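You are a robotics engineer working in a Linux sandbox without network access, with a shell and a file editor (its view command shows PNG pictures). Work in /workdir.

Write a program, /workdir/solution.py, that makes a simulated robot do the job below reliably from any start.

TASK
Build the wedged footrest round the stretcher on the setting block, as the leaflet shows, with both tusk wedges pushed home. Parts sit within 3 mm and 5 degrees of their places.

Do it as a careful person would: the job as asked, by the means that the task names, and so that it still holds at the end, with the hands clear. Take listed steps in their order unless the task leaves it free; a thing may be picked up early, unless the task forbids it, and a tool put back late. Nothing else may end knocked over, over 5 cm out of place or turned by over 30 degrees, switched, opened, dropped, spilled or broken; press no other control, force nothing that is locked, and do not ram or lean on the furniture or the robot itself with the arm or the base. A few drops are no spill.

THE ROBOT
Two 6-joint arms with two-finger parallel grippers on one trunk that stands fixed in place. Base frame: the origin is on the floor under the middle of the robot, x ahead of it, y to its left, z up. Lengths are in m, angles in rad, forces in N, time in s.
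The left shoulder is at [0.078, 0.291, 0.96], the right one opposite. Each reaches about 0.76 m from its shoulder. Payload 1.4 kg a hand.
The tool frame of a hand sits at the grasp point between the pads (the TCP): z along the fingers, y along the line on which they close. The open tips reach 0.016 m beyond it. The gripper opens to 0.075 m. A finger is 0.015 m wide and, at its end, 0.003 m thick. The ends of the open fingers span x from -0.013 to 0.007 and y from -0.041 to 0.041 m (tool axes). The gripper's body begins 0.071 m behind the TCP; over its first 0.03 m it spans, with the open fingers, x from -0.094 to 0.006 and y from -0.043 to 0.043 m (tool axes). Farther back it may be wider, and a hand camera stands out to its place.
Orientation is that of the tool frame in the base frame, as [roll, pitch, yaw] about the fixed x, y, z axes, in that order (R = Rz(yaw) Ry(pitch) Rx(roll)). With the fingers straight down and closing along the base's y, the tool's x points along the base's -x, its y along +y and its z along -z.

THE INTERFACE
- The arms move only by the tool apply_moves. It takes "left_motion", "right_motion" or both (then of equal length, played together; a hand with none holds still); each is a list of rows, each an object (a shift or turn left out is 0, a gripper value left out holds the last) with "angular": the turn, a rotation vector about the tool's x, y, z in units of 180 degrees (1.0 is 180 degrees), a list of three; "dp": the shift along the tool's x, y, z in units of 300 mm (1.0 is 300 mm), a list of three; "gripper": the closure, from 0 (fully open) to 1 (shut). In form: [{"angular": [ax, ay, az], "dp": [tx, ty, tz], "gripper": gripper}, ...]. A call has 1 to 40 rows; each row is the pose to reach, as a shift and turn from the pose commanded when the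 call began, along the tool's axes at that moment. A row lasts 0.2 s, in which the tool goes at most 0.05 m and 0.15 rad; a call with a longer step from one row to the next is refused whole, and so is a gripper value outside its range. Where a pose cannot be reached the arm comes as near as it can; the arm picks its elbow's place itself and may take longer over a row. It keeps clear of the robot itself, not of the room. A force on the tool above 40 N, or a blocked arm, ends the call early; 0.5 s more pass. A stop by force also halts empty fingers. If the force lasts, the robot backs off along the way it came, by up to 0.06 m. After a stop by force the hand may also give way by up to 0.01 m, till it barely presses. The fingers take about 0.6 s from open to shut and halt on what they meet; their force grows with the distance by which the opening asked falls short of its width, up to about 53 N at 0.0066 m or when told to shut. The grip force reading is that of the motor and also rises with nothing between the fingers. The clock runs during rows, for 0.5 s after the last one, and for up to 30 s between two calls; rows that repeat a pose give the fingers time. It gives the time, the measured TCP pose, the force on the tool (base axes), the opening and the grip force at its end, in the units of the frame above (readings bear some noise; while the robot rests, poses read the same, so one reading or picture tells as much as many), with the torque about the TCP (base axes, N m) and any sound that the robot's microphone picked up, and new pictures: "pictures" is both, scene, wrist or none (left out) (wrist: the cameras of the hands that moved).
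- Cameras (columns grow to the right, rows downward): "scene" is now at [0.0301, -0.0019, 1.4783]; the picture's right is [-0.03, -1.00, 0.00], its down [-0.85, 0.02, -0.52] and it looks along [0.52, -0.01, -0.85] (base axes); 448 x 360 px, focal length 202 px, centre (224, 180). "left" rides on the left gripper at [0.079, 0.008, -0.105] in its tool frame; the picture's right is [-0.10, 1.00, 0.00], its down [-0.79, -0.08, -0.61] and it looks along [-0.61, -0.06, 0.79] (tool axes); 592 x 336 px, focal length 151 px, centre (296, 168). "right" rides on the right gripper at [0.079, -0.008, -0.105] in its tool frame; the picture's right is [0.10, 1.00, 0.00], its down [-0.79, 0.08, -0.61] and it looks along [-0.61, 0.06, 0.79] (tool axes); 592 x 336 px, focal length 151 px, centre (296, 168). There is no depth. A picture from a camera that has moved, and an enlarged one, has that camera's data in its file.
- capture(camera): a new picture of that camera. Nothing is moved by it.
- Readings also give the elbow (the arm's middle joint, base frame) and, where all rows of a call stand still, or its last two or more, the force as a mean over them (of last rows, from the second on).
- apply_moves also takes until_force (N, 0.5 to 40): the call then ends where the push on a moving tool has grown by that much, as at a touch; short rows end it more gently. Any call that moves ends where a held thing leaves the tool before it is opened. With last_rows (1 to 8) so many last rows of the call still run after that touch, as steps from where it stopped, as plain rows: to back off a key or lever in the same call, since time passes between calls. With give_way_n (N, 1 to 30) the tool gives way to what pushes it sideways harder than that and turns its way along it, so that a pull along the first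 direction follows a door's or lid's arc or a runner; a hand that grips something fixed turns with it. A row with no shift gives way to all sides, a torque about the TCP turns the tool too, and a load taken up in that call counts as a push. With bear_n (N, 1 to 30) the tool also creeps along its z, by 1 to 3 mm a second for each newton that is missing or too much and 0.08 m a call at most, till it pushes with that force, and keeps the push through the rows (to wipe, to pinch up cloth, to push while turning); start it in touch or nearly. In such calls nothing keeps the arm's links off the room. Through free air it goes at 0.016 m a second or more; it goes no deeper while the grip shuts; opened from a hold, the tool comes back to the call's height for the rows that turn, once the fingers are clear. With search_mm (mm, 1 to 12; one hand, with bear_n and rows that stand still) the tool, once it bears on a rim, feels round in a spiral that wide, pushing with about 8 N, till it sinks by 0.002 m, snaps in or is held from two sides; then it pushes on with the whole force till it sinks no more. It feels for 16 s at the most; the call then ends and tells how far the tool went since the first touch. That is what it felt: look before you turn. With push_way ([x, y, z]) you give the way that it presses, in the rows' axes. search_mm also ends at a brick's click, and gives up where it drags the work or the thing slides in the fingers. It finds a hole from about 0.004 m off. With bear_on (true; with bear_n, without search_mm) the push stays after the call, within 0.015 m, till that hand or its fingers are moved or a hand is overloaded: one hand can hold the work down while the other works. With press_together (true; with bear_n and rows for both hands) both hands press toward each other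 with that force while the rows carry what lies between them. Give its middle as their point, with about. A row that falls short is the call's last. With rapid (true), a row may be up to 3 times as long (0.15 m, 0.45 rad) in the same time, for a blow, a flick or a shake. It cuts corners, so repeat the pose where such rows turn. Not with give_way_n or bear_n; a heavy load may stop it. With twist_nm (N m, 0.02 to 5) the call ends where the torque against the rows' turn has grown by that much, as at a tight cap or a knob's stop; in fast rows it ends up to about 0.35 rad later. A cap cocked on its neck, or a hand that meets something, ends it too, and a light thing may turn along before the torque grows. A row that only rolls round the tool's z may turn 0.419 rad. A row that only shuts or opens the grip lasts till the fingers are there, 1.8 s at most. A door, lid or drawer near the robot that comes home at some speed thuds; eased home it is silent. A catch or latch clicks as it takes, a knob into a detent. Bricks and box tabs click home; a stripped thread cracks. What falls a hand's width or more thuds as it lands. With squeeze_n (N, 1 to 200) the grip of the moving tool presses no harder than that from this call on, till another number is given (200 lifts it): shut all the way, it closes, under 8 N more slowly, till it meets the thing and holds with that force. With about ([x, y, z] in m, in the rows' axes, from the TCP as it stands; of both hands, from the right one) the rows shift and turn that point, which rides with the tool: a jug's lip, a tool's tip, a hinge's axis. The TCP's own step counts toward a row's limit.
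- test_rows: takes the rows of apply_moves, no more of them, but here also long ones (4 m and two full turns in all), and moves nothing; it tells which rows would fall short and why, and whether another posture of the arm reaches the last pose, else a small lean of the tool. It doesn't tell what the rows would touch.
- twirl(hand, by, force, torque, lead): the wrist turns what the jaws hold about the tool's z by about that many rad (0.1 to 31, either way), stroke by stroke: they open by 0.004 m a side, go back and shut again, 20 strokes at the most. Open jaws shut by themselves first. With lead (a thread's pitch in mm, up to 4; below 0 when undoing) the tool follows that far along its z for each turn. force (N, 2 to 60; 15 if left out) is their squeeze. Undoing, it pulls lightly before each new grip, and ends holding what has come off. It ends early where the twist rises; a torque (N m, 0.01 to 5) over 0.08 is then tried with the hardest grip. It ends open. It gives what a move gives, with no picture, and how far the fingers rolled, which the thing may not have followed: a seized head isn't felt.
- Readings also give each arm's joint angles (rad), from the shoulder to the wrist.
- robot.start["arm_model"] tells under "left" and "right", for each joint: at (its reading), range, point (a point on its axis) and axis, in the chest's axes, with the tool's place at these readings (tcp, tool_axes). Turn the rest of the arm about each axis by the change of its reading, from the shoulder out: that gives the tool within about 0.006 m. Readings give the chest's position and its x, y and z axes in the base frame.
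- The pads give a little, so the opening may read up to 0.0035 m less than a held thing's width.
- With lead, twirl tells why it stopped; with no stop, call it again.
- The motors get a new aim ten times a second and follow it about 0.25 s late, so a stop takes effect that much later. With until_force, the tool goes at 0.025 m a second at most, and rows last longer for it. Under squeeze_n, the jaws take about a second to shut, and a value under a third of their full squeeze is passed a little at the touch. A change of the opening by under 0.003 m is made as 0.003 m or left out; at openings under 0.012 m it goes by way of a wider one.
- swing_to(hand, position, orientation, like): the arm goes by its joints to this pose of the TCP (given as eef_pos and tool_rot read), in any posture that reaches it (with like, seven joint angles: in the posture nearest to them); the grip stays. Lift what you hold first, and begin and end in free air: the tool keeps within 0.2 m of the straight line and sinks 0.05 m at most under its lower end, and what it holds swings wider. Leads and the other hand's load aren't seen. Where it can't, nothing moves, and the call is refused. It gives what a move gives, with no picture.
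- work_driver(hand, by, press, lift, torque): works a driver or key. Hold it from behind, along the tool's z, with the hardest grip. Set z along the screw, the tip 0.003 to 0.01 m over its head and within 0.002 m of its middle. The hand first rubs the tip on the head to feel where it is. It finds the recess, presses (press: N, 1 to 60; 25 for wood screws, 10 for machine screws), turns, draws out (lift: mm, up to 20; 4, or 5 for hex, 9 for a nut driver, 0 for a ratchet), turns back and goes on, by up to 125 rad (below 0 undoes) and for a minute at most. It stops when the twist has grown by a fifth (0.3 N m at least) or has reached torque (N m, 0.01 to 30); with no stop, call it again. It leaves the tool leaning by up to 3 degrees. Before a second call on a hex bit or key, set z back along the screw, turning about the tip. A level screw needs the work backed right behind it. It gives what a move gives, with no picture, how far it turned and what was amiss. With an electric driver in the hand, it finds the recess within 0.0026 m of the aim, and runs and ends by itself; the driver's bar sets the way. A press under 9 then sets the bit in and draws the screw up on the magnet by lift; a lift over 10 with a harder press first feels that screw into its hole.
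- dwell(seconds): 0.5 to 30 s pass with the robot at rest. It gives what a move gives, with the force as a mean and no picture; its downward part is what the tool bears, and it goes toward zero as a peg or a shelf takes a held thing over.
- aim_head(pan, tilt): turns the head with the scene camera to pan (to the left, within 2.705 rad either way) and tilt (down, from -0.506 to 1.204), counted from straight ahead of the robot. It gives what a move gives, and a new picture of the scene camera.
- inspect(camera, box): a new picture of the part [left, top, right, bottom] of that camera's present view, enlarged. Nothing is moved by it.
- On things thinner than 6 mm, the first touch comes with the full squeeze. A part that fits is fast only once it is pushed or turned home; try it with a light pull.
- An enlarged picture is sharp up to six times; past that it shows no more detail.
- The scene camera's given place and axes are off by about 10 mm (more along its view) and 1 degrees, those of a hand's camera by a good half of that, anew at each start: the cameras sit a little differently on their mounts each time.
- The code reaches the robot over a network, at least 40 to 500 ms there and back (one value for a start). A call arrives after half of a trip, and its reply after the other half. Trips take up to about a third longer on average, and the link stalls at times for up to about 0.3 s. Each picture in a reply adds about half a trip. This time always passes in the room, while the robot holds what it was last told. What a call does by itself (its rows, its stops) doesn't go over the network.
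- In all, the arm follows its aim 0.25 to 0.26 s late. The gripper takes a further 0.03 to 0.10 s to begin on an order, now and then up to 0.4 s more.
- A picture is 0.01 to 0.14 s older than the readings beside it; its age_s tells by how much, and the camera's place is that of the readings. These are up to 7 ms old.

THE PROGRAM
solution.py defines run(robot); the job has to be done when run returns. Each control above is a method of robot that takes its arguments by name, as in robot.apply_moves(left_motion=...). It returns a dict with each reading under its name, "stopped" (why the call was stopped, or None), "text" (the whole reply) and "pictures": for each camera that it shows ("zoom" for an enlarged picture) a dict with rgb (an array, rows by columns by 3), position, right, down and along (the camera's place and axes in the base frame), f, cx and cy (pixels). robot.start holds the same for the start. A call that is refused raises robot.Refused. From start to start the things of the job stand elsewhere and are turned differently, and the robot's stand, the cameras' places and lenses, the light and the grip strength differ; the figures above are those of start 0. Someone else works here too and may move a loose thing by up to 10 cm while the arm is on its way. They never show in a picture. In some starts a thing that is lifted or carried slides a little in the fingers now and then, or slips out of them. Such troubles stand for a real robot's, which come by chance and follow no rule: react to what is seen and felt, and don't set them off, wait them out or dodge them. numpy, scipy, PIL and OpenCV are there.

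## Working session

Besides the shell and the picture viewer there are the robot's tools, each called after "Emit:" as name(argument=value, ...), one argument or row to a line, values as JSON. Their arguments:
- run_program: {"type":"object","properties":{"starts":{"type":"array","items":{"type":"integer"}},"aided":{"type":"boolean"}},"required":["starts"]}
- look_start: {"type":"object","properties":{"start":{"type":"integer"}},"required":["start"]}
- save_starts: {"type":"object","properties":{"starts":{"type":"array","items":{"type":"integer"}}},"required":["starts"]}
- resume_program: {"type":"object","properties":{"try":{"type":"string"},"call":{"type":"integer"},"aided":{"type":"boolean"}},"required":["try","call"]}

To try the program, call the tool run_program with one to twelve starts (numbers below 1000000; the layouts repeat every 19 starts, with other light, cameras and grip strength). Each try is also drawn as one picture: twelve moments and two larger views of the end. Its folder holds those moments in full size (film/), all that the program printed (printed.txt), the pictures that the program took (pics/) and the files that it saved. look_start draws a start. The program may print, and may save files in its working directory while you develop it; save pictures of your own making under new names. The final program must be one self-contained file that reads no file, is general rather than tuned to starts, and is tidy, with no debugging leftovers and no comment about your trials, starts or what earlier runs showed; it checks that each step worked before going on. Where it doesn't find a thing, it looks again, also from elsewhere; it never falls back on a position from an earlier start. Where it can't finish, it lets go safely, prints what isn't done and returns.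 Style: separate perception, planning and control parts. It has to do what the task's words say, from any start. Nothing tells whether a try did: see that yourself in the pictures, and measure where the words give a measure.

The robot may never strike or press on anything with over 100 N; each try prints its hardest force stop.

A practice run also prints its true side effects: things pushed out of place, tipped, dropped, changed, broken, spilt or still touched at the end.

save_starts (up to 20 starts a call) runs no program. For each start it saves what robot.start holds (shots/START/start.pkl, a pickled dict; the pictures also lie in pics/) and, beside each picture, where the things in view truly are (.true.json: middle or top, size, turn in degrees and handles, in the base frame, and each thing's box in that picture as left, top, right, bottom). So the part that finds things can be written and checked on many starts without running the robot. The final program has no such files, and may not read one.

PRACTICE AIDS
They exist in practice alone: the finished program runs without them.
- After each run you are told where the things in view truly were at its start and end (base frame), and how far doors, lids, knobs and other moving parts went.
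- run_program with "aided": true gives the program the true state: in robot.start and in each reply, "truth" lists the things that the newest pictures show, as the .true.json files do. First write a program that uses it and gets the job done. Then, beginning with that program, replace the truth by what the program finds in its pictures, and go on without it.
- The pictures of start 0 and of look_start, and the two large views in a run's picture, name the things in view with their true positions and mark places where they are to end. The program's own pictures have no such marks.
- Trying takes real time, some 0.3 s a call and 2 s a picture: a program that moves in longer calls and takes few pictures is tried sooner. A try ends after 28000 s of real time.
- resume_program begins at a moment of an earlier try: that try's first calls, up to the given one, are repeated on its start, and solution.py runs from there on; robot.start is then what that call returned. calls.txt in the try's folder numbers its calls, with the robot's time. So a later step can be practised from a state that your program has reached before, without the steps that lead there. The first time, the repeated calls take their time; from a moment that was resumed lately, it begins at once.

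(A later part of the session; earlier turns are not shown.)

View /workdir/v/a.png

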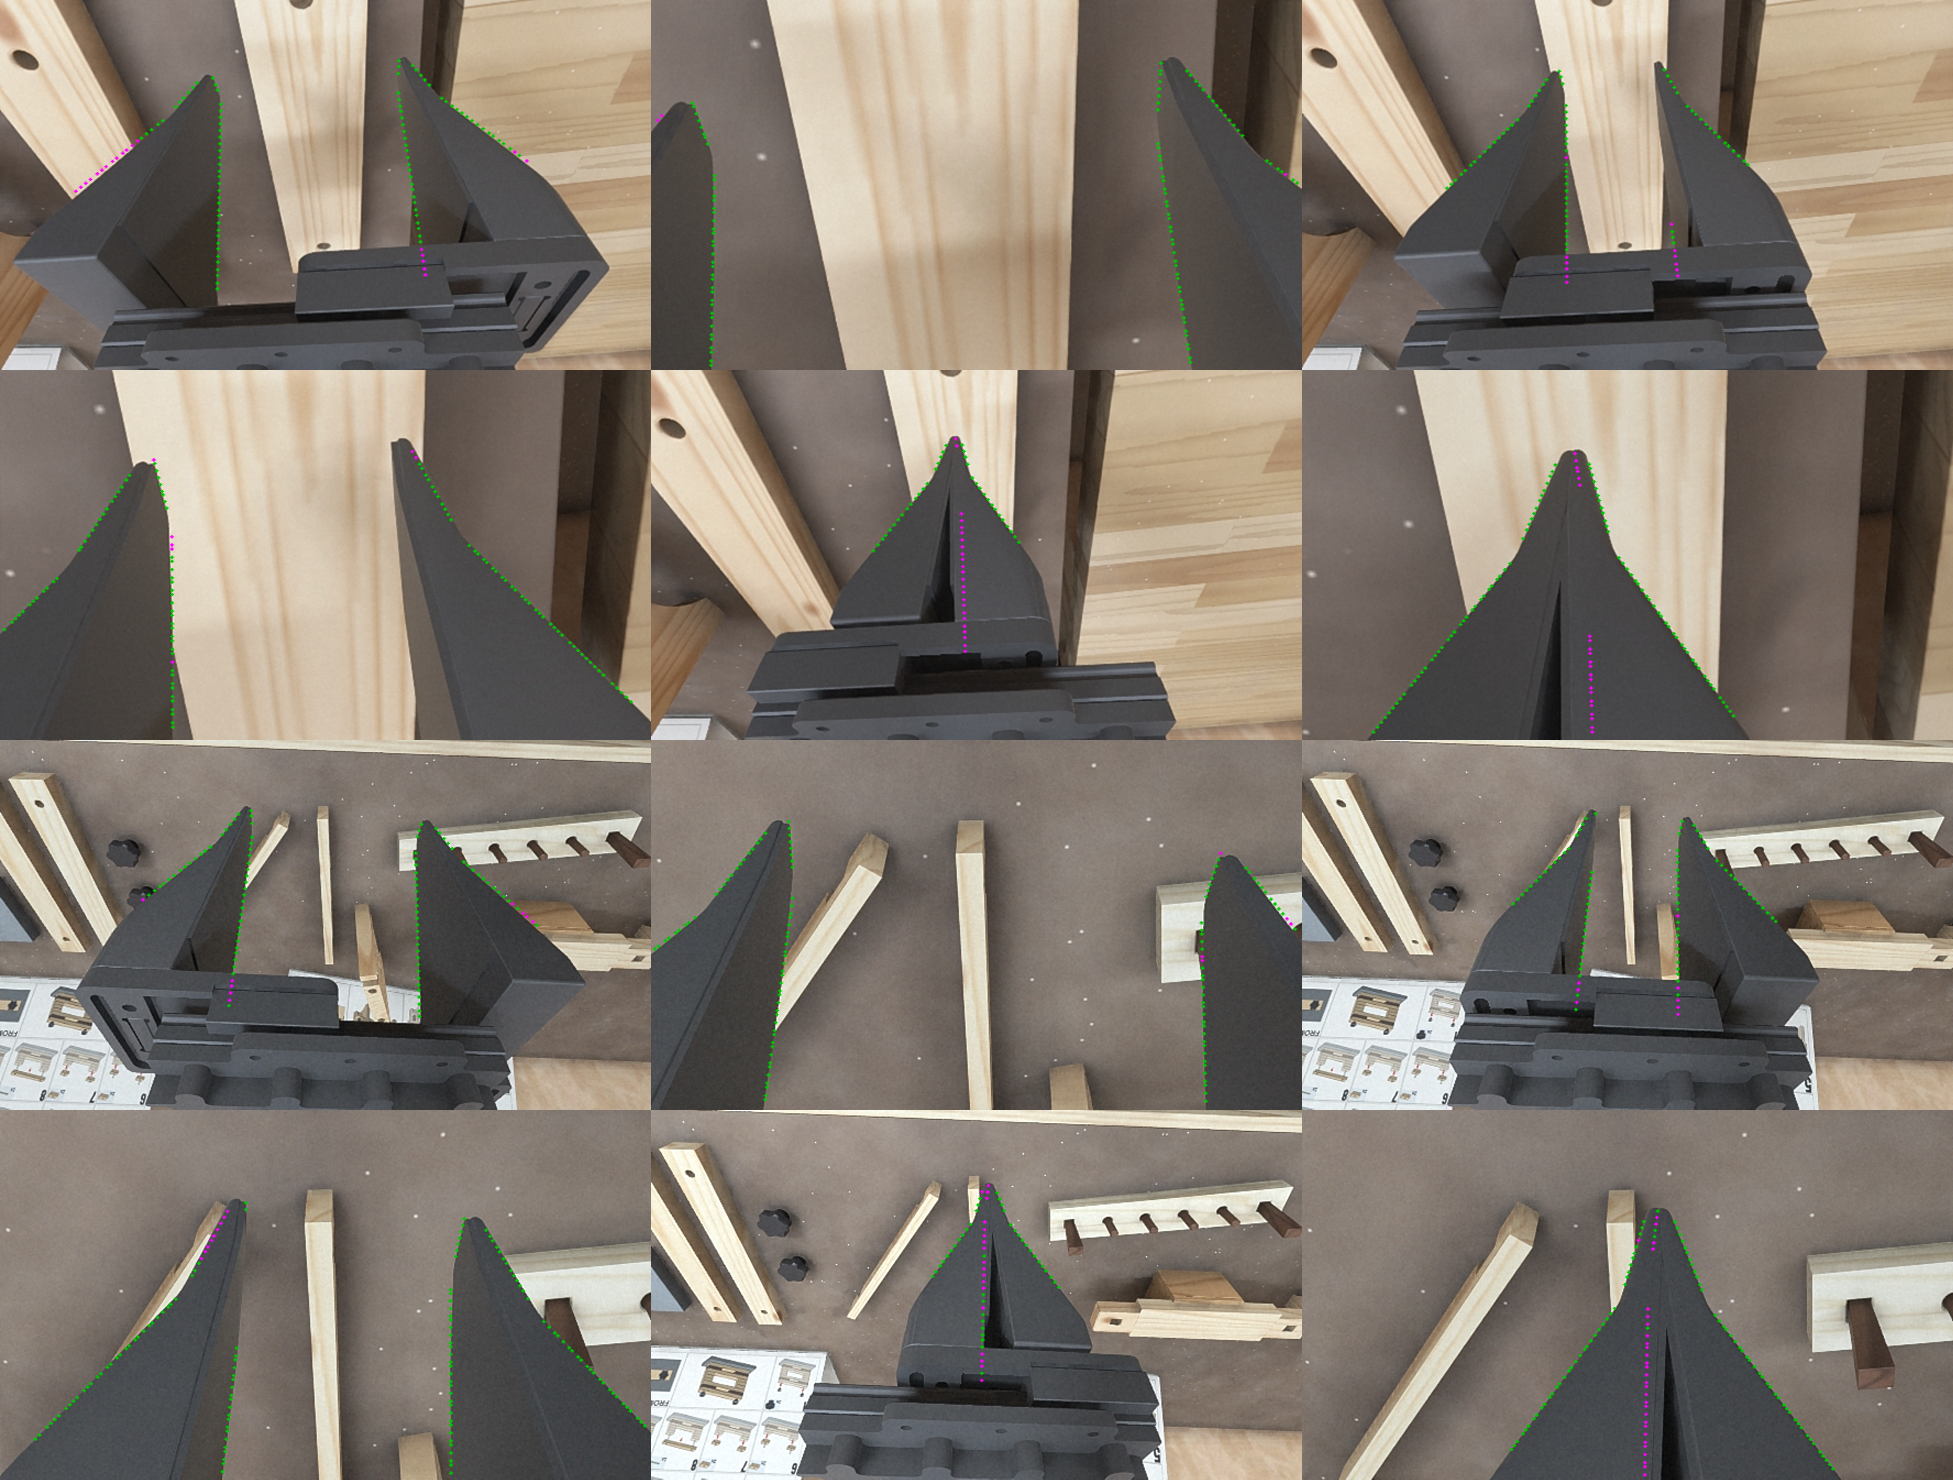

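```bash
cd /workdir; ls -la . src dev runs; wc -l src/* dev/*.py
```

```text
.:
total 52
drwxr-xr-x  9 agent agent 4096 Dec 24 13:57 .
drwxr-xr-x 22 root  root  4096 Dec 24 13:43 ..
drwxr-xr-x  2 agent agent 4096 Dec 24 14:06 dev
-rw-r--r--  1 agent agent  528 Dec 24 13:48 mont.py
drwxr-xr-x  2 agent agent 4096 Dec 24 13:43 pics
drwxr-xr-x  6 agent agent 4096 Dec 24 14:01 runs
drwxr-xr-x 21 agent agent 4096 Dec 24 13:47 shots
-rw-r--r--  1 agent agent 8756 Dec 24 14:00 solution.py
drwxr-xr-x  2 agent agent 4096 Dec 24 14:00 src
drwxr-xr-x  3 agent agent 4096 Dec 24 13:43 start0
drwxr-xr-x  2 agent agent 4096 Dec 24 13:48 v

dev:
total 64
drwxr-xr-x 2 agent agent 4096 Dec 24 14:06 .
drwxr-xr-x 9 agent agent 4096 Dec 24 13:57 ..
-rw-r--r-- 1 agent agent 2674 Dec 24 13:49 base0.py
-rw-r--r-- 1 agent agent 1437 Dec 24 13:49 e1.py
-rw-r--r-- 1 agent agent 3237 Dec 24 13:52 e2.py
-rw-r--r-- 1 agent agent 3821 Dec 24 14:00 e3.py
-rw-r--r-- 1 agent agent  692 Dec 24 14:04 grid.py
-rw-r--r-- 1 agent agent  945 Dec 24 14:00 help0.py
-rw-r--r-- 1 agent agent 1316 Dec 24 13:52 kin0.py
-rw-r--r-- 1 agent agent  447 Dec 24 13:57 rect.py
-rw-r--r-- 1 agent agent  902 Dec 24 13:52 t1.py
-rw-r--r-- 1 agent agent  832 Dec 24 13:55 t2.py
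-rw-r--r-- 1 agent agent  737 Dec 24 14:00 t3.py
-rw-r--r-- 1 agent agent 2802 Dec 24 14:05 t4.py
-rw-r--r-- 1 agent agent 2392 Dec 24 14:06 t5.py
-rw-r--r-- 1 agent agent 3527 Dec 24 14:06 vt.py

runs:
total 24
drwxr-xr-x 6 agent agent 4096 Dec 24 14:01 .
drwxr-xr-x 9 agent agent 4096 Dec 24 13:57 ..
drwxr-xr-x 4 agent agent 4096 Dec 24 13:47 002_start0
drwxr-xr-x 4 agent agent 4096 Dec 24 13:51 003_start0
drwxr-xr-x 4 agent agent 4096 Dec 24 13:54 004_start0
drwxr-xr-x 4 agent agent 4096 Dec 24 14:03 005_start0

src:
total 36
drwxr-xr-x 2 agent agent  4096 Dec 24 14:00 .
drwxr-xr-x 9 agent agent  4096 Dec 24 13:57 ..
-rw-r--r-- 1 agent agent  2411 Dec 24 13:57 a_math.py
-rw-r--r-- 1 agent agent  3504 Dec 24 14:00 b_shape.py
-rw-r--r-- 1 agent agent  2991 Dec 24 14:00 c_parts0.py
-rw-r--r-- 1 agent agent 13453 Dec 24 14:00 d_fit.py
   82 src/a_math.py
   76 src/b_shape.py
   37 src/c_parts0.py
  257 src/d_fit.py
   56 dev/base0.py
   32 dev/e1.py
   71 dev/e2.py
   78 dev/e3.py
   12 dev/grid.py
   22 dev/help0.py
   27 dev/kin0.py
   10 dev/rect.py
   18 dev/t1.py
   20 dev/t2.py
   17 dev/t3.py
   55 dev/t4.py
   45 dev/t5.py
   59 dev/vt.py
  974 total
```

```bash
cd /workdir; cat src/a_math.py src/b_shape.py src/c_parts0.py
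```

```text
"""Builds the wedged footrest round the stretcher on the setting block.

The file has four parts: geometry, perception (shapes fitted to picture edges), control (the
soft arms) and planning (grasps, ways and the steps of the leaflet).
"""
import itertools

import cv2
import numpy as np
from scipy.spatial import ConvexHull

# ======================================================================================
# Geometry
# ======================================================================================

MM = 1e-3
DEG = np.pi / 180
X, Y, Z = np.eye(3)


def rotation(vector):
    return cv2.Rodrigues(np.asarray(vector, float))[0]


def rotation_vector(matrix):
    skew = np.array([matrix[2, 1] - matrix[1, 2], matrix[0, 2] - matrix[2, 0], matrix[1, 0] - matrix[0, 1]]) / 2
    sine, cosine = np.linalg.norm(skew), (np.trace(matrix) - 1) / 2
    if cosine > -0.9:
        return skew * (np.arctan2(sine, cosine) / sine if sine > 1e-12 else 1.0)
    return cv2.Rodrigues(np.array(matrix))[0].ravel()


def pose(position=(0, 0, 0), turn=np.eye(3)):
    result = np.eye(4)
    result[:3, :3], result[:3, 3] = turn, position
    return result


def inverse(frame):
    return pose(-frame[:3, :3].T @ frame[:3, 3], frame[:3, :3].T)


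def apply(frame, points):
    return np.asarray(points, float) @ frame[:3, :3].T + frame[:3, 3]


def shifted(frame, shift):
    return pose(frame[:3, 3] + shift, frame[:3, :3])


def stepped(frame, step):
    """The frame shifted by step[:3] and turned about its own origin by step[3:], in outer axes."""
    return pose(frame[:3, 3] + step[:3], rotation(step[3:]) @ frame[:3, :3])


def difference(frame, start):
    """The step that leads from start to frame."""
    return np.r_[frame[:3, 3] - start[:3, 3], rotation_vector(frame[:3, :3] @ start[:3, :3].T)]


def turned_about(frame, point, vector):
    turn = rotation(vector)
    return pose(point + turn @ (frame[:3, 3] - point), turn @ frame[:3, :3])


def unit(vector):
    vector = np.asarray(vector, float)
    return vector / np.maximum(np.linalg.norm(vector, axis=-1, keepdims=True), 1e-12)


def squared(matrix):
    """The rotation nearest to a matrix of rounded numbers."""
    left, _, right = np.linalg.svd(matrix)
    return left @ right


def yaw_of(frame):
    return np.arctan2(frame[1, 0], frame[0, 0])


def wrapped(angle, period=2 * np.pi):
    return (angle + period / 2) % period - period / 2


# ======================================================================================
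# Perception: shapes
# ======================================================================================

CREASE, OUTLINE_ONLY, RIM = 0, 1, 2


class Shape:
    """Points along a thing's edges with the two faces that meet there, and convex solids that fill it."""

    SPACING = 0.7 * MM

    def __init__(self):
        self.samples = np.zeros((0, 13))
        self.solids = []
        self.hulls = []

    def add_edge(self, start, end, normal, other_normal, kind=CREASE):
        start, end = np.asarray(start, float), np.asarray(end, float)
        count = max(1, round(np.linalg.norm(end - start) / self.SPACING))
        points = start + np.outer((np.arange(count) + 0.5) / count, end - start)
        common = np.r_[unit(end - start), unit(normal), unit(other_normal), kind]
        self.samples = np.vstack([self.samples, np.hstack([points, np.tile(common, (count, 1))])])

    def add_solid(self, corners):
        hull = ConvexHull(corners)
        self.solids.append(np.unique(hull.equations.round(7), axis=0))
        self.hulls.append(np.asarray(corners, float)[hull.vertices])

    def add_box(self, xs, ys, zs):
        self.add_solid(np.array(list(itertools.product(xs, ys, zs))) * MM)

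    def add_plate(self, outline, axes, half, hole=False, faces=(1, -1)):
        """The edges of a counter-clockwise outline (mm) in axes[0], axes[1], drawn out along axes[2]."""
        first, second, across = axes
        points = (np.outer(np.array(outline)[:, 0], first) + np.outer(np.array(outline)[:, 1], second)) * MM
        ends = np.roll(points, -1, axis=0)
        walls = unit(np.cross(ends - points, np.cross(first, second))) * (-1 if hole else 1)
        for index, (start, end, wall) in enumerate(zip(points, ends, walls)):
            for side in faces:
                lift = side * half * MM * across
                self.add_edge(start + lift, end + lift, side * across, wall, RIM if hole else CREASE)
            before = walls[index - 1]
            if not hole and before @ wall < 0.9 and before @ (end - start) < 0:
                self.add_edge(start - half * MM * across, start + half * MM * across, before, wall)

    def add_convex(self, corners, smooth=0.9):
        """A convex piece; where its faces meet at a flat angle the edge shows only as an outline."""
        corners = np.asarray(corners, float) * MM
        hull = ConvexHull(corners)
        for face, (triangle, neighbours) in enumerate(zip(hull.simplices, hull.neighbors)):
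            for corner, neighbour in enumerate(neighbours):
                normal, other = hull.equations[face, :3], hull.equations[neighbour, :3]
                if neighbour > face and normal @ other < 0.99999:
                    start, end = corners[np.delete(triangle, corner)]
                    self.add_edge(start, end, normal, other, OUTLINE_ONLY if normal @ other > smooth else CREASE)
        self.add_solid(corners)

    def corners(self):
        return np.vstack(self.hulls)


def circle(centre, radius, count=24):
    angles = np.arange(count) * 2 * np.pi / count
    return np.array(centre) + radius * np.c_[np.cos(angles), np.sin(angles)]


def rectangle(xs, ys):
    return [(min(xs), min(ys)), (max(xs), min(ys)), (max(xs), max(ys)), (min(xs), max(ys))]


def mirrored(half):
    """A whole outline from its right half, given from the bottom upward."""
    return half + [(-u, v) for u, v in reversed(half) if u != 0]
G=dict(leg_w=68,leg_t=10,leg_h=60,notch_in=46,notch_out=59,notch_d=16,notch_c=1.5,hole_y=35,hole_r=5.8,mort_w=21,mort_lo=-11,mort_hi=9,arch_w=38,arch_h=26,
  sh=90,ten_w=20,ten_end=142,ten_tap=1.0,ten_len=8,slot_lo=108,slot_hi=123,slot_w=7,
  rail_in=89,rail_out=111,rail_d=16,rail_c=1.5,tread_x=100,tread_y=0,tread_r=5.8,
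  blk_x=45,blk_y=35,hold_x0=-108.7,hold_x1=114.3,
  w_top=8,w_lo0=-8,w_lo1=1,w_t=6,peg_r=5,peg_c=1.2,str_w=28,tread_w=29,tread_l=140,rail_l=130,rail_t=6,hold_l=135,hold_w=24)
def make_shapes(g):
    S={}
    s=Shape()
    R=(g['arch_w']**2+g['arch_h']**2)/(2*g['arch_h']); a=np.arcsin(g['arch_w']/R)
    arch=[(R*np.sin(t),-60+g['arch_h']-R+R*np.cos(t)) for t in np.linspace(0,a,9)]
    c=g['notch_c'];i=g['notch_in'];o=g['notch_out'];d=60-g['notch_d'];w=g['leg_w']
    s.add_plate(mirrored(arch+[(w,-60),(w,60),(o+c,60),(o,60-c),(o,d),(i,d),(i,60-c),(i-c,60)]),(Y,Z,X),g['leg_t'])
    s.add_plate(rectangle((-g['mort_w'],g['mort_w']),(g['mort_lo'],g['mort_hi'])),(Y,Z,X),g['leg_t'],hole=True)
    for k in(1,-1):
        s.add_plate(circle((0,k*g['hole_y']),g['hole_r']),(X,Y,Z),60,hole=True,faces=(1,))
        s.add_box((-10,10),(k*38.5,k*68),(-60,44)); s.add_box((-10,10),(k*60,k*68),(44,60)); s.add_box((-10,10),(k*22,k*39),(-40,44))
    s.add_box((-10,10),(-45,45),(10,60)); s.add_box((-10,10),(-39,39),(-33,-12))
    S['leg board']=s
    s=Shape(); w=g['ten_w'];e=g['ten_end'];tp=g['ten_tap'];tl=g['ten_len'];sw=g['str_w']
    s.add_plate(mirrored([(g['sh'],-sw),(g['sh'],-w),(e-tl,-w),(e,-w+tp),(e,w-tp),(e-tl,w),(g['sh'],w),(g['sh'],sw)]),(X,Y,Z),9)
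    for k in(1,-1):
        s.add_plate(rectangle((k*g['slot_lo'],k*g['slot_hi']),(-g['slot_w'],g['slot_w'])),(X,Y,Z),9,hole=True,faces=(1,))
    s.add_box((-90,90),(-28,28),(-9,9)); s.add_box((-142,142),(-19,19),(-9,9))
    S['tenoned stretcher']=s
    s=Shape(); i=g['rail_in'];o=g['rail_out'];d=-16+g['rail_d'];c=g['rail_c'];l=g['rail_l']
    s.add_plate(mirrored([(i-c,-16),(i,-16+c),(i,d),(o,d),(o,-16+c),(o+c,-16),(l,-16),(l,16)]),(X,Z,Y),g['rail_t'])
    s.add_box((-130,130),(-6,6),(0,16)); s.add_box((-88,88),(-6,6),(-16,0))
    for k in(1,-1): s.add_box((k*112,k*130),(-6,6),(-16,0))
    S['notched rail']=s
    s=Shape(); s.add_plate(rectangle((-g['tread_l'],g['tread_l']),(-g['tread_w'],g['tread_w'])),(X,Y,Z),9)
    for k in(1,-1): s.add_plate(circle((k*g['tread_x'],g['tread_y']),g['tread_r']),(X,Y,Z),9,hole=True)
    s.add_box((-140,140),(-29,29),(-9,9)); S['tread board']=s
    s=Shape(); s.add_plate(rectangle((-g['hold_l'],g['hold_l']),(-g['hold_w'],g['hold_w'])),(X,Y,Z),9); s.add_box((-135,135),(-24,24),(-9,9)); S['peg holder']=s
    s=Shape(); s.add_convex([(x,y,z) for x,z in((-g['w_top'],32),(g['w_top'],32),(g['w_lo0'],-32),(g['w_lo1'],-32)) for y in(-g['w_t'],g['w_t'])]); S['tusk wedge']=s
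    s=Shape(); r=g['peg_r'];c=g['peg_c']
    s.add_convex([(x,y,k*z) for k in(1,-1) for rr,z in((r,20-c),(r-c,20)) for x,y in circle((0,0),rr,16)],smooth=0.6); S['walnut peg']=s
    return S
```

```bash
cd /workdir; cat src/d_fit.py
```

```text
# ======================================================================================
# Perception: fitting shapes to the edges in pictures
# ======================================================================================

class Frame:
    """A pose that may ride on another frame and may carry a shape."""

    def __init__(self, local, shape=None, parent=None, name=""):
        self.local, self.shape, self.parent, self.name = np.array(local, float), shape, parent, name

    @property
    def world(self):
        return self.local if self.parent is None else self.parent.world @ self.local

    def attach(self, parent):
        """Ride on another frame from now on, staying where it is."""
        world = self.world
        self.parent, self.local = parent, world if parent is None else inverse(parent.world) @ world

    def rides_on(self, other):
        return self is other or (self.parent is not None and self.parent.rides_on(other))


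def spread(shift, turn, axes=np.eye(3), about=(0, 0, 0)):
    """A frame's uncertainty, as columns of steps: mm along and degrees about the given axes."""
    shifts, turns = axes * np.broadcast_to(shift, 3) * MM, axes * np.broadcast_to(turn, 3) * DEG
    columns = np.block([[shifts, np.cross(about, turns.T).T], [np.zeros((3, 3)), turns]])
    return columns[:, np.abs(columns).sum(axis=0) > 0]


def hidden_by(thing, eye, points, margin=-0.4 * MM):
    """Which of the points the thing's solids hide from the eye."""
    back = inverse(thing.world)
    eye, points = apply(back, eye), apply(back, points)
    hidden = np.zeros(len(points), bool)
    for planes in thing.shape.solids:
        at_eye = planes[:, :3] @ eye + planes[:, 3] - margin
        slope = points @ planes[:, :3].T + planes[:, 3] - margin - at_eye
        crossing = -at_eye / np.where(np.abs(slope) < 1e-12, 1e-12, slope)
        enters = np.where(slope < 0, crossing, 0).max(axis=1)
        leaves = np.where(slope >= 0, crossing, 1).min(axis=1)
        hidden |= np.maximum(enters, 0) < np.minimum(leaves, 1)
    return hidden


class View:
    """A picture with the frame of the camera that took it."""

    BINS = 8

    def __init__(self, picture, camera, screens=()):
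        self.rgb = np.ascontiguousarray(picture["rgb"][..., :3], np.uint8)
        self.focal, self.centre = picture["f"], np.array([picture["cx"], picture["cy"]]) - 0.5
        self.camera, self.screens = camera, list(screens)
        self.size = np.array(self.rgb.shape[1::-1])
        self.tone = cv2.GaussianBlur(np.log(self.rgb.astype(np.float32) + 25), (0, 0), 0.7)
        self.edge_maps = {}

    def project(self, points):
        seen = apply(inverse(self.camera.world), points)
        depth = seen[..., 2]
        return self.centre + self.focal * seen[..., :2] / np.maximum(depth, 1e-3)[..., None], depth

    def contains(self, pixels, depth, border=3):
        return (depth > 0.02) & np.all((pixels > border) & (pixels < self.size - 1 - border), axis=-1)

    def sample(self, image, pixels):
        pixels = np.asarray(pixels, np.float32)
        return cv2.remap(image, pixels[..., 0], pixels[..., 1], cv2.INTER_LINEAR, borderMode=cv2.BORDER_REPLICATE)

    def edge_map(self, reach):
        """For each direction, how near each pixel lies to a sharp edge that runs that way."""
        if reach not in self.edge_maps:
            along_u, along_v = (cv2.Sobel(self.tone, -1, *order, scale=1 / 8) for order in ((1, 0), (0, 1)))
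            uu, vv, uv = (along_u ** 2).sum(2), (along_v ** 2).sum(2), (along_u * along_v).sum(2)
            strength = np.sqrt(uu + vv)
            strength = strength ** 2 / (strength ** 2 + 0.06 ** 2)
            norm = np.hypot(uu - vv, 2 * uv) + 1e-9
            maps = []
            for angle in np.arange(self.BINS) * 2 * np.pi / self.BINS:
                match = (np.cos(angle) * (uu - vv) + np.sin(angle) * 2 * uv) / norm
                sharp = (strength * np.maximum(match, 0) ** 4).astype(np.float32)
                wide = cv2.dilate(sharp, np.ones((2 * (reach // 2) + 1,) * 2, np.uint8))
                maps.append(cv2.GaussianBlur(wide, (0, 0), max(0.6, reach / 2)))
            self.edge_maps[reach] = np.array(maps)
        return self.edge_maps[reach]

    def edges_of(self, thing, others, pitch):
        """The thing's edge points that show here, about pitch pixels apart, as rows of Shape.samples."""
        world, eye = thing.world, self.camera.world[:3, 3]
        samples = thing.shape.samples
        sight = unit(apply(inverse(world), eye) - samples[:, :3])
        facing = np.c_[(sight * samples[:, 6:9]).sum(1), (sight * samples[:, 9:12]).sum(1)]
        shown = np.where(samples[:, 12] == OUTLINE_ONLY, facing.prod(axis=1) < 0, facing.max(axis=1) > 0.06)
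        shown &= (samples[:, 12] != RIM) | (facing[:, 0] > 0.15)
        samples = samples[shown]
        points = apply(world, samples[:, :3])
        pixels, depth = self.project(points)
        ahead, _ = self.project(points + samples[:, 3:6] @ world[:3, :3].T * Shape.SPACING)
        length = np.linalg.norm(ahead - pixels, axis=1) * self.contains(pixels, depth)
        length *= np.where(samples[:, 12] == RIM, 2, 1)
        count = np.floor(np.cumsum(length) / pitch)
        chosen = np.diff(count, prepend=0) > 0
        samples, points = samples[chosen], points[chosen]
        for other in [*others, *self.screens]:
            if len(points) and other.shape is not None:
                margin = 1.0 * MM if other in self.screens and other is not thing else -0.4 * MM
                clear = ~hidden_by(other, eye, points, margin)
                samples, points = samples[clear], points[clear]
        return samples


class Edges:
    """Some edge points of one thing in one view, and the picture's edges found near them."""

    def __init__(self, view, thing, samples):
        self.view, self.thing, self.samples = view, thing, samples
        self.locate()

    def locate(self):
        world = self.thing.world
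        self.points = apply(world, self.samples[:, :3])
        self.pixels, self.depth = self.view.project(self.points)
        camera = self.view.camera.world[:3, :3]
        ratio = (self.pixels - self.view.centre) / self.view.focal
        scale = self.view.focal / np.maximum(self.depth, 0.01)
        self.gain = (camera.T[None, :2] - ratio[:, :, None] * camera[:, 2]) * scale[:, None, None]
        along = unit(np.einsum("nij,nj->ni", self.gain, self.samples[:, 3:6] @ world[:3, :3].T))
        self.across = np.c_[-along[:, 1], along[:, 0]]

    def jacobian(self, unknowns):
        """How the pixels move with each unknown."""
        blocks = []
        for frame, columns in unknowns.items():
            sign = int(self.thing.rides_on(frame)) - int(self.view.camera.rides_on(frame))
            axes = np.eye(3) if frame.parent is None else frame.parent.world[:3, :3]
            lever = np.cross((self.points - frame.world[:3, 3])[:, None], self.gain)
            blocks.append(sign * (self.gain @ axes @ columns[:3] + lever @ axes @ columns[3:]))
        return np.concatenate(blocks, axis=2)

    def search(self, reach, count=3):
        """Find the strongest steps in tone across each edge point, within reach pixels."""
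        offsets = np.arange(-reach - 2, reach + 3)
        line = self.pixels[:, None] + offsets[:, None] * self.across[:, None]
        along = np.c_[self.across[:, 1], -self.across[:, 0]][:, None]
        tone = sum(self.view.sample(self.view.tone, line + side * along) for side in (-1.5, 0, 1.5)) / 3
        slope = (tone[:, 2:] - tone[:, :-2]) / 2
        strength = np.linalg.norm(slope, axis=2)
        inward = np.einsum("nij,nj->ni", self.gain, self.samples[:, 9:12] @ self.thing.world[:3, :3].T)
        darker = slope.sum(axis=2) * np.sign((inward * self.across).sum(axis=1))[:, None] < 0
        strength *= np.where((self.samples[:, 12:] == RIM) & ~darker, 0.3, 1)
        before, middle, after = strength[:, :-2], strength[:, 1:-1], strength[:, 2:]
        peaks = np.where((middle >= before) & (middle > after), middle, 0)
        best = np.argsort(-peaks, axis=1)[:, :count]
        pick = lambda table: np.take_along_axis(table, best, axis=1)
        fine = 0.5 * (pick(after) - pick(before)) / np.maximum(2 * pick(middle) - pick(before) - pick(after), 1e-6)
        self.found = best - reach + np.clip(fine, -0.5, 0.5) + (self.pixels * self.across).sum(axis=1)[:, None]
        self.trust = pick(peaks) ** 2 / (pick(peaks) ** 2 + 0.04 ** 2)
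        self.normal = self.across

    def misses(self, width):
        """For each point: how far off the matching edge lies, and the weight of that match."""
        gaps = self.found - (self.pixels * self.normal).sum(axis=1)[:, None]
        weights = self.trust * np.exp(-0.5 * (gaps / width) ** 2)
        total = weights.sum(axis=1)
        return (weights * gaps).sum(axis=1) / (total + 1e-9), total / (total + 0.25)


class Fit:
    """Moves the unknown frames, each within its spread, until the things' edges lie on the pictures' edges."""

    PIXEL_NOISE = 1.5

    def __init__(self, views, things, unknowns, others=(), pitch=6):
        self.views, self.things, self.unknowns, self.pitch = views, list(things), unknowns, pitch
        self.others = self.things + [other for other in others if other not in self.things]
        self.starts = {frame: frame.local.copy() for frame in unknowns}
        self.state = np.zeros(sum(columns.shape[1] for columns in unknowns.values()))
        self.covariance = np.eye(len(self.state))
        self.edges = []

    def part_of(self, frame):
        first = 0
        for other, columns in self.unknowns.items():
            if other is frame:
                return slice(first, first + columns.shape[1])
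            first += columns.shape[1]

    def set(self, state):
        self.state = state
        for frame, columns in self.unknowns.items():
            frame.local = stepped(self.starts[frame], columns @ state[self.part_of(frame)])

    def undo(self):
        self.set(np.zeros_like(self.state))

    def gather(self, pitch):
        pairs = ((view, thing, view.edges_of(thing, self.others, pitch)) for view in self.views for thing in self.things)
        self.edges = [Edges(*pair) for pair in pairs if len(pair[2])]
        return bool(self.edges)

    def explore(self, reaches=(9, 6, 4, 3, 2), count=1500):
        """A wide search: draw many poses, keep those that meet most edges, and narrow down round them."""
        random = np.random.default_rng(0)
        scatter = 1.2 * np.eye(len(self.state))
        for reach in reaches:
            if not self.gather(self.pitch * 1.5):
                break
            thinning = max(1, sum(len(edges.samples) for edges in self.edges) // 350)
            steps = random.standard_normal((count, len(self.state))) @ scatter.T
            steps[0] = 0
            score, total = np.zeros(count), 0
            for edges in self.edges:
                gain = edges.jacobian(self.unknowns)[::thinning].astype(np.float32)
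                pixels = edges.pixels[::thinning, :, None] + gain @ steps.T.astype(np.float32) + 0.5
                u, v = (np.clip(pixels[:, axis], 0, edges.view.size[axis] - 1).astype(int) for axis in (0, 1))
                angle = np.arctan2(edges.across[::thinning, 1], edges.across[::thinning, 0])
                bins = np.round(angle / np.pi * View.BINS).astype(int) % View.BINS
                score += edges.view.edge_map(reach)[bins[:, None], v, u].sum(axis=0)
                total += len(gain)
            score = score / total - 0.004 * ((self.state + steps) ** 2).sum(axis=1)
            best = steps[np.argsort(-score)[:count // 50]]
            scatter = np.linalg.cholesky(1.5 * np.cov(best.T, ddof=0).reshape(scatter.shape) + 0.02 * scatter @ scatter.T)
            self.set(self.state + best[:3].mean(axis=0))
        return self

    def refine(self, reaches=(8, 4, 3)):
        for reach in reaches:
            if not self.gather(self.pitch):
                break
            for edges in self.edges:
                edges.search(reach)
            for width in np.geomspace(reach / 2, max(0.9, reach / 5), 4):
                normal, pull = np.eye(len(self.state)), -self.state
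                for edges in self.edges:
                    gain = np.einsum("ni,nik->nk", edges.normal, edges.jacobian(self.unknowns))
                    gaps, weights = edges.misses(width)
                    weighted = gain.T * weights / max(self.PIXEL_NOISE, width) ** 2
                    normal, pull = normal + weighted @ gain, pull + weighted @ gaps
                self.covariance = np.linalg.inv(normal)
                self.set(self.state + self.covariance @ pull)
                for edges in self.edges:
                    edges.locate()
        return self

    def support(self, thing=None):
        """The share of edge points that lie on a picture's edge, and how many points there are."""
        weights = [edges.misses(1.2)[1] for edges in self.edges if thing in (None, edges.thing)]
        weights = np.concatenate(weights) if weights else np.zeros(0)
        return (float(np.mean(weights > 0.45)) if len(weights) else 0.0), len(weights)

    def doubt(self, frame):
        """The standard deviations of the frame's shift (m) and turn (rad) that are left."""
        columns, part = self.unknowns[frame], self.part_of(frame)
        return np.sqrt(np.diag(columns @ self.covariance[part, part] @ columns.T))
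```

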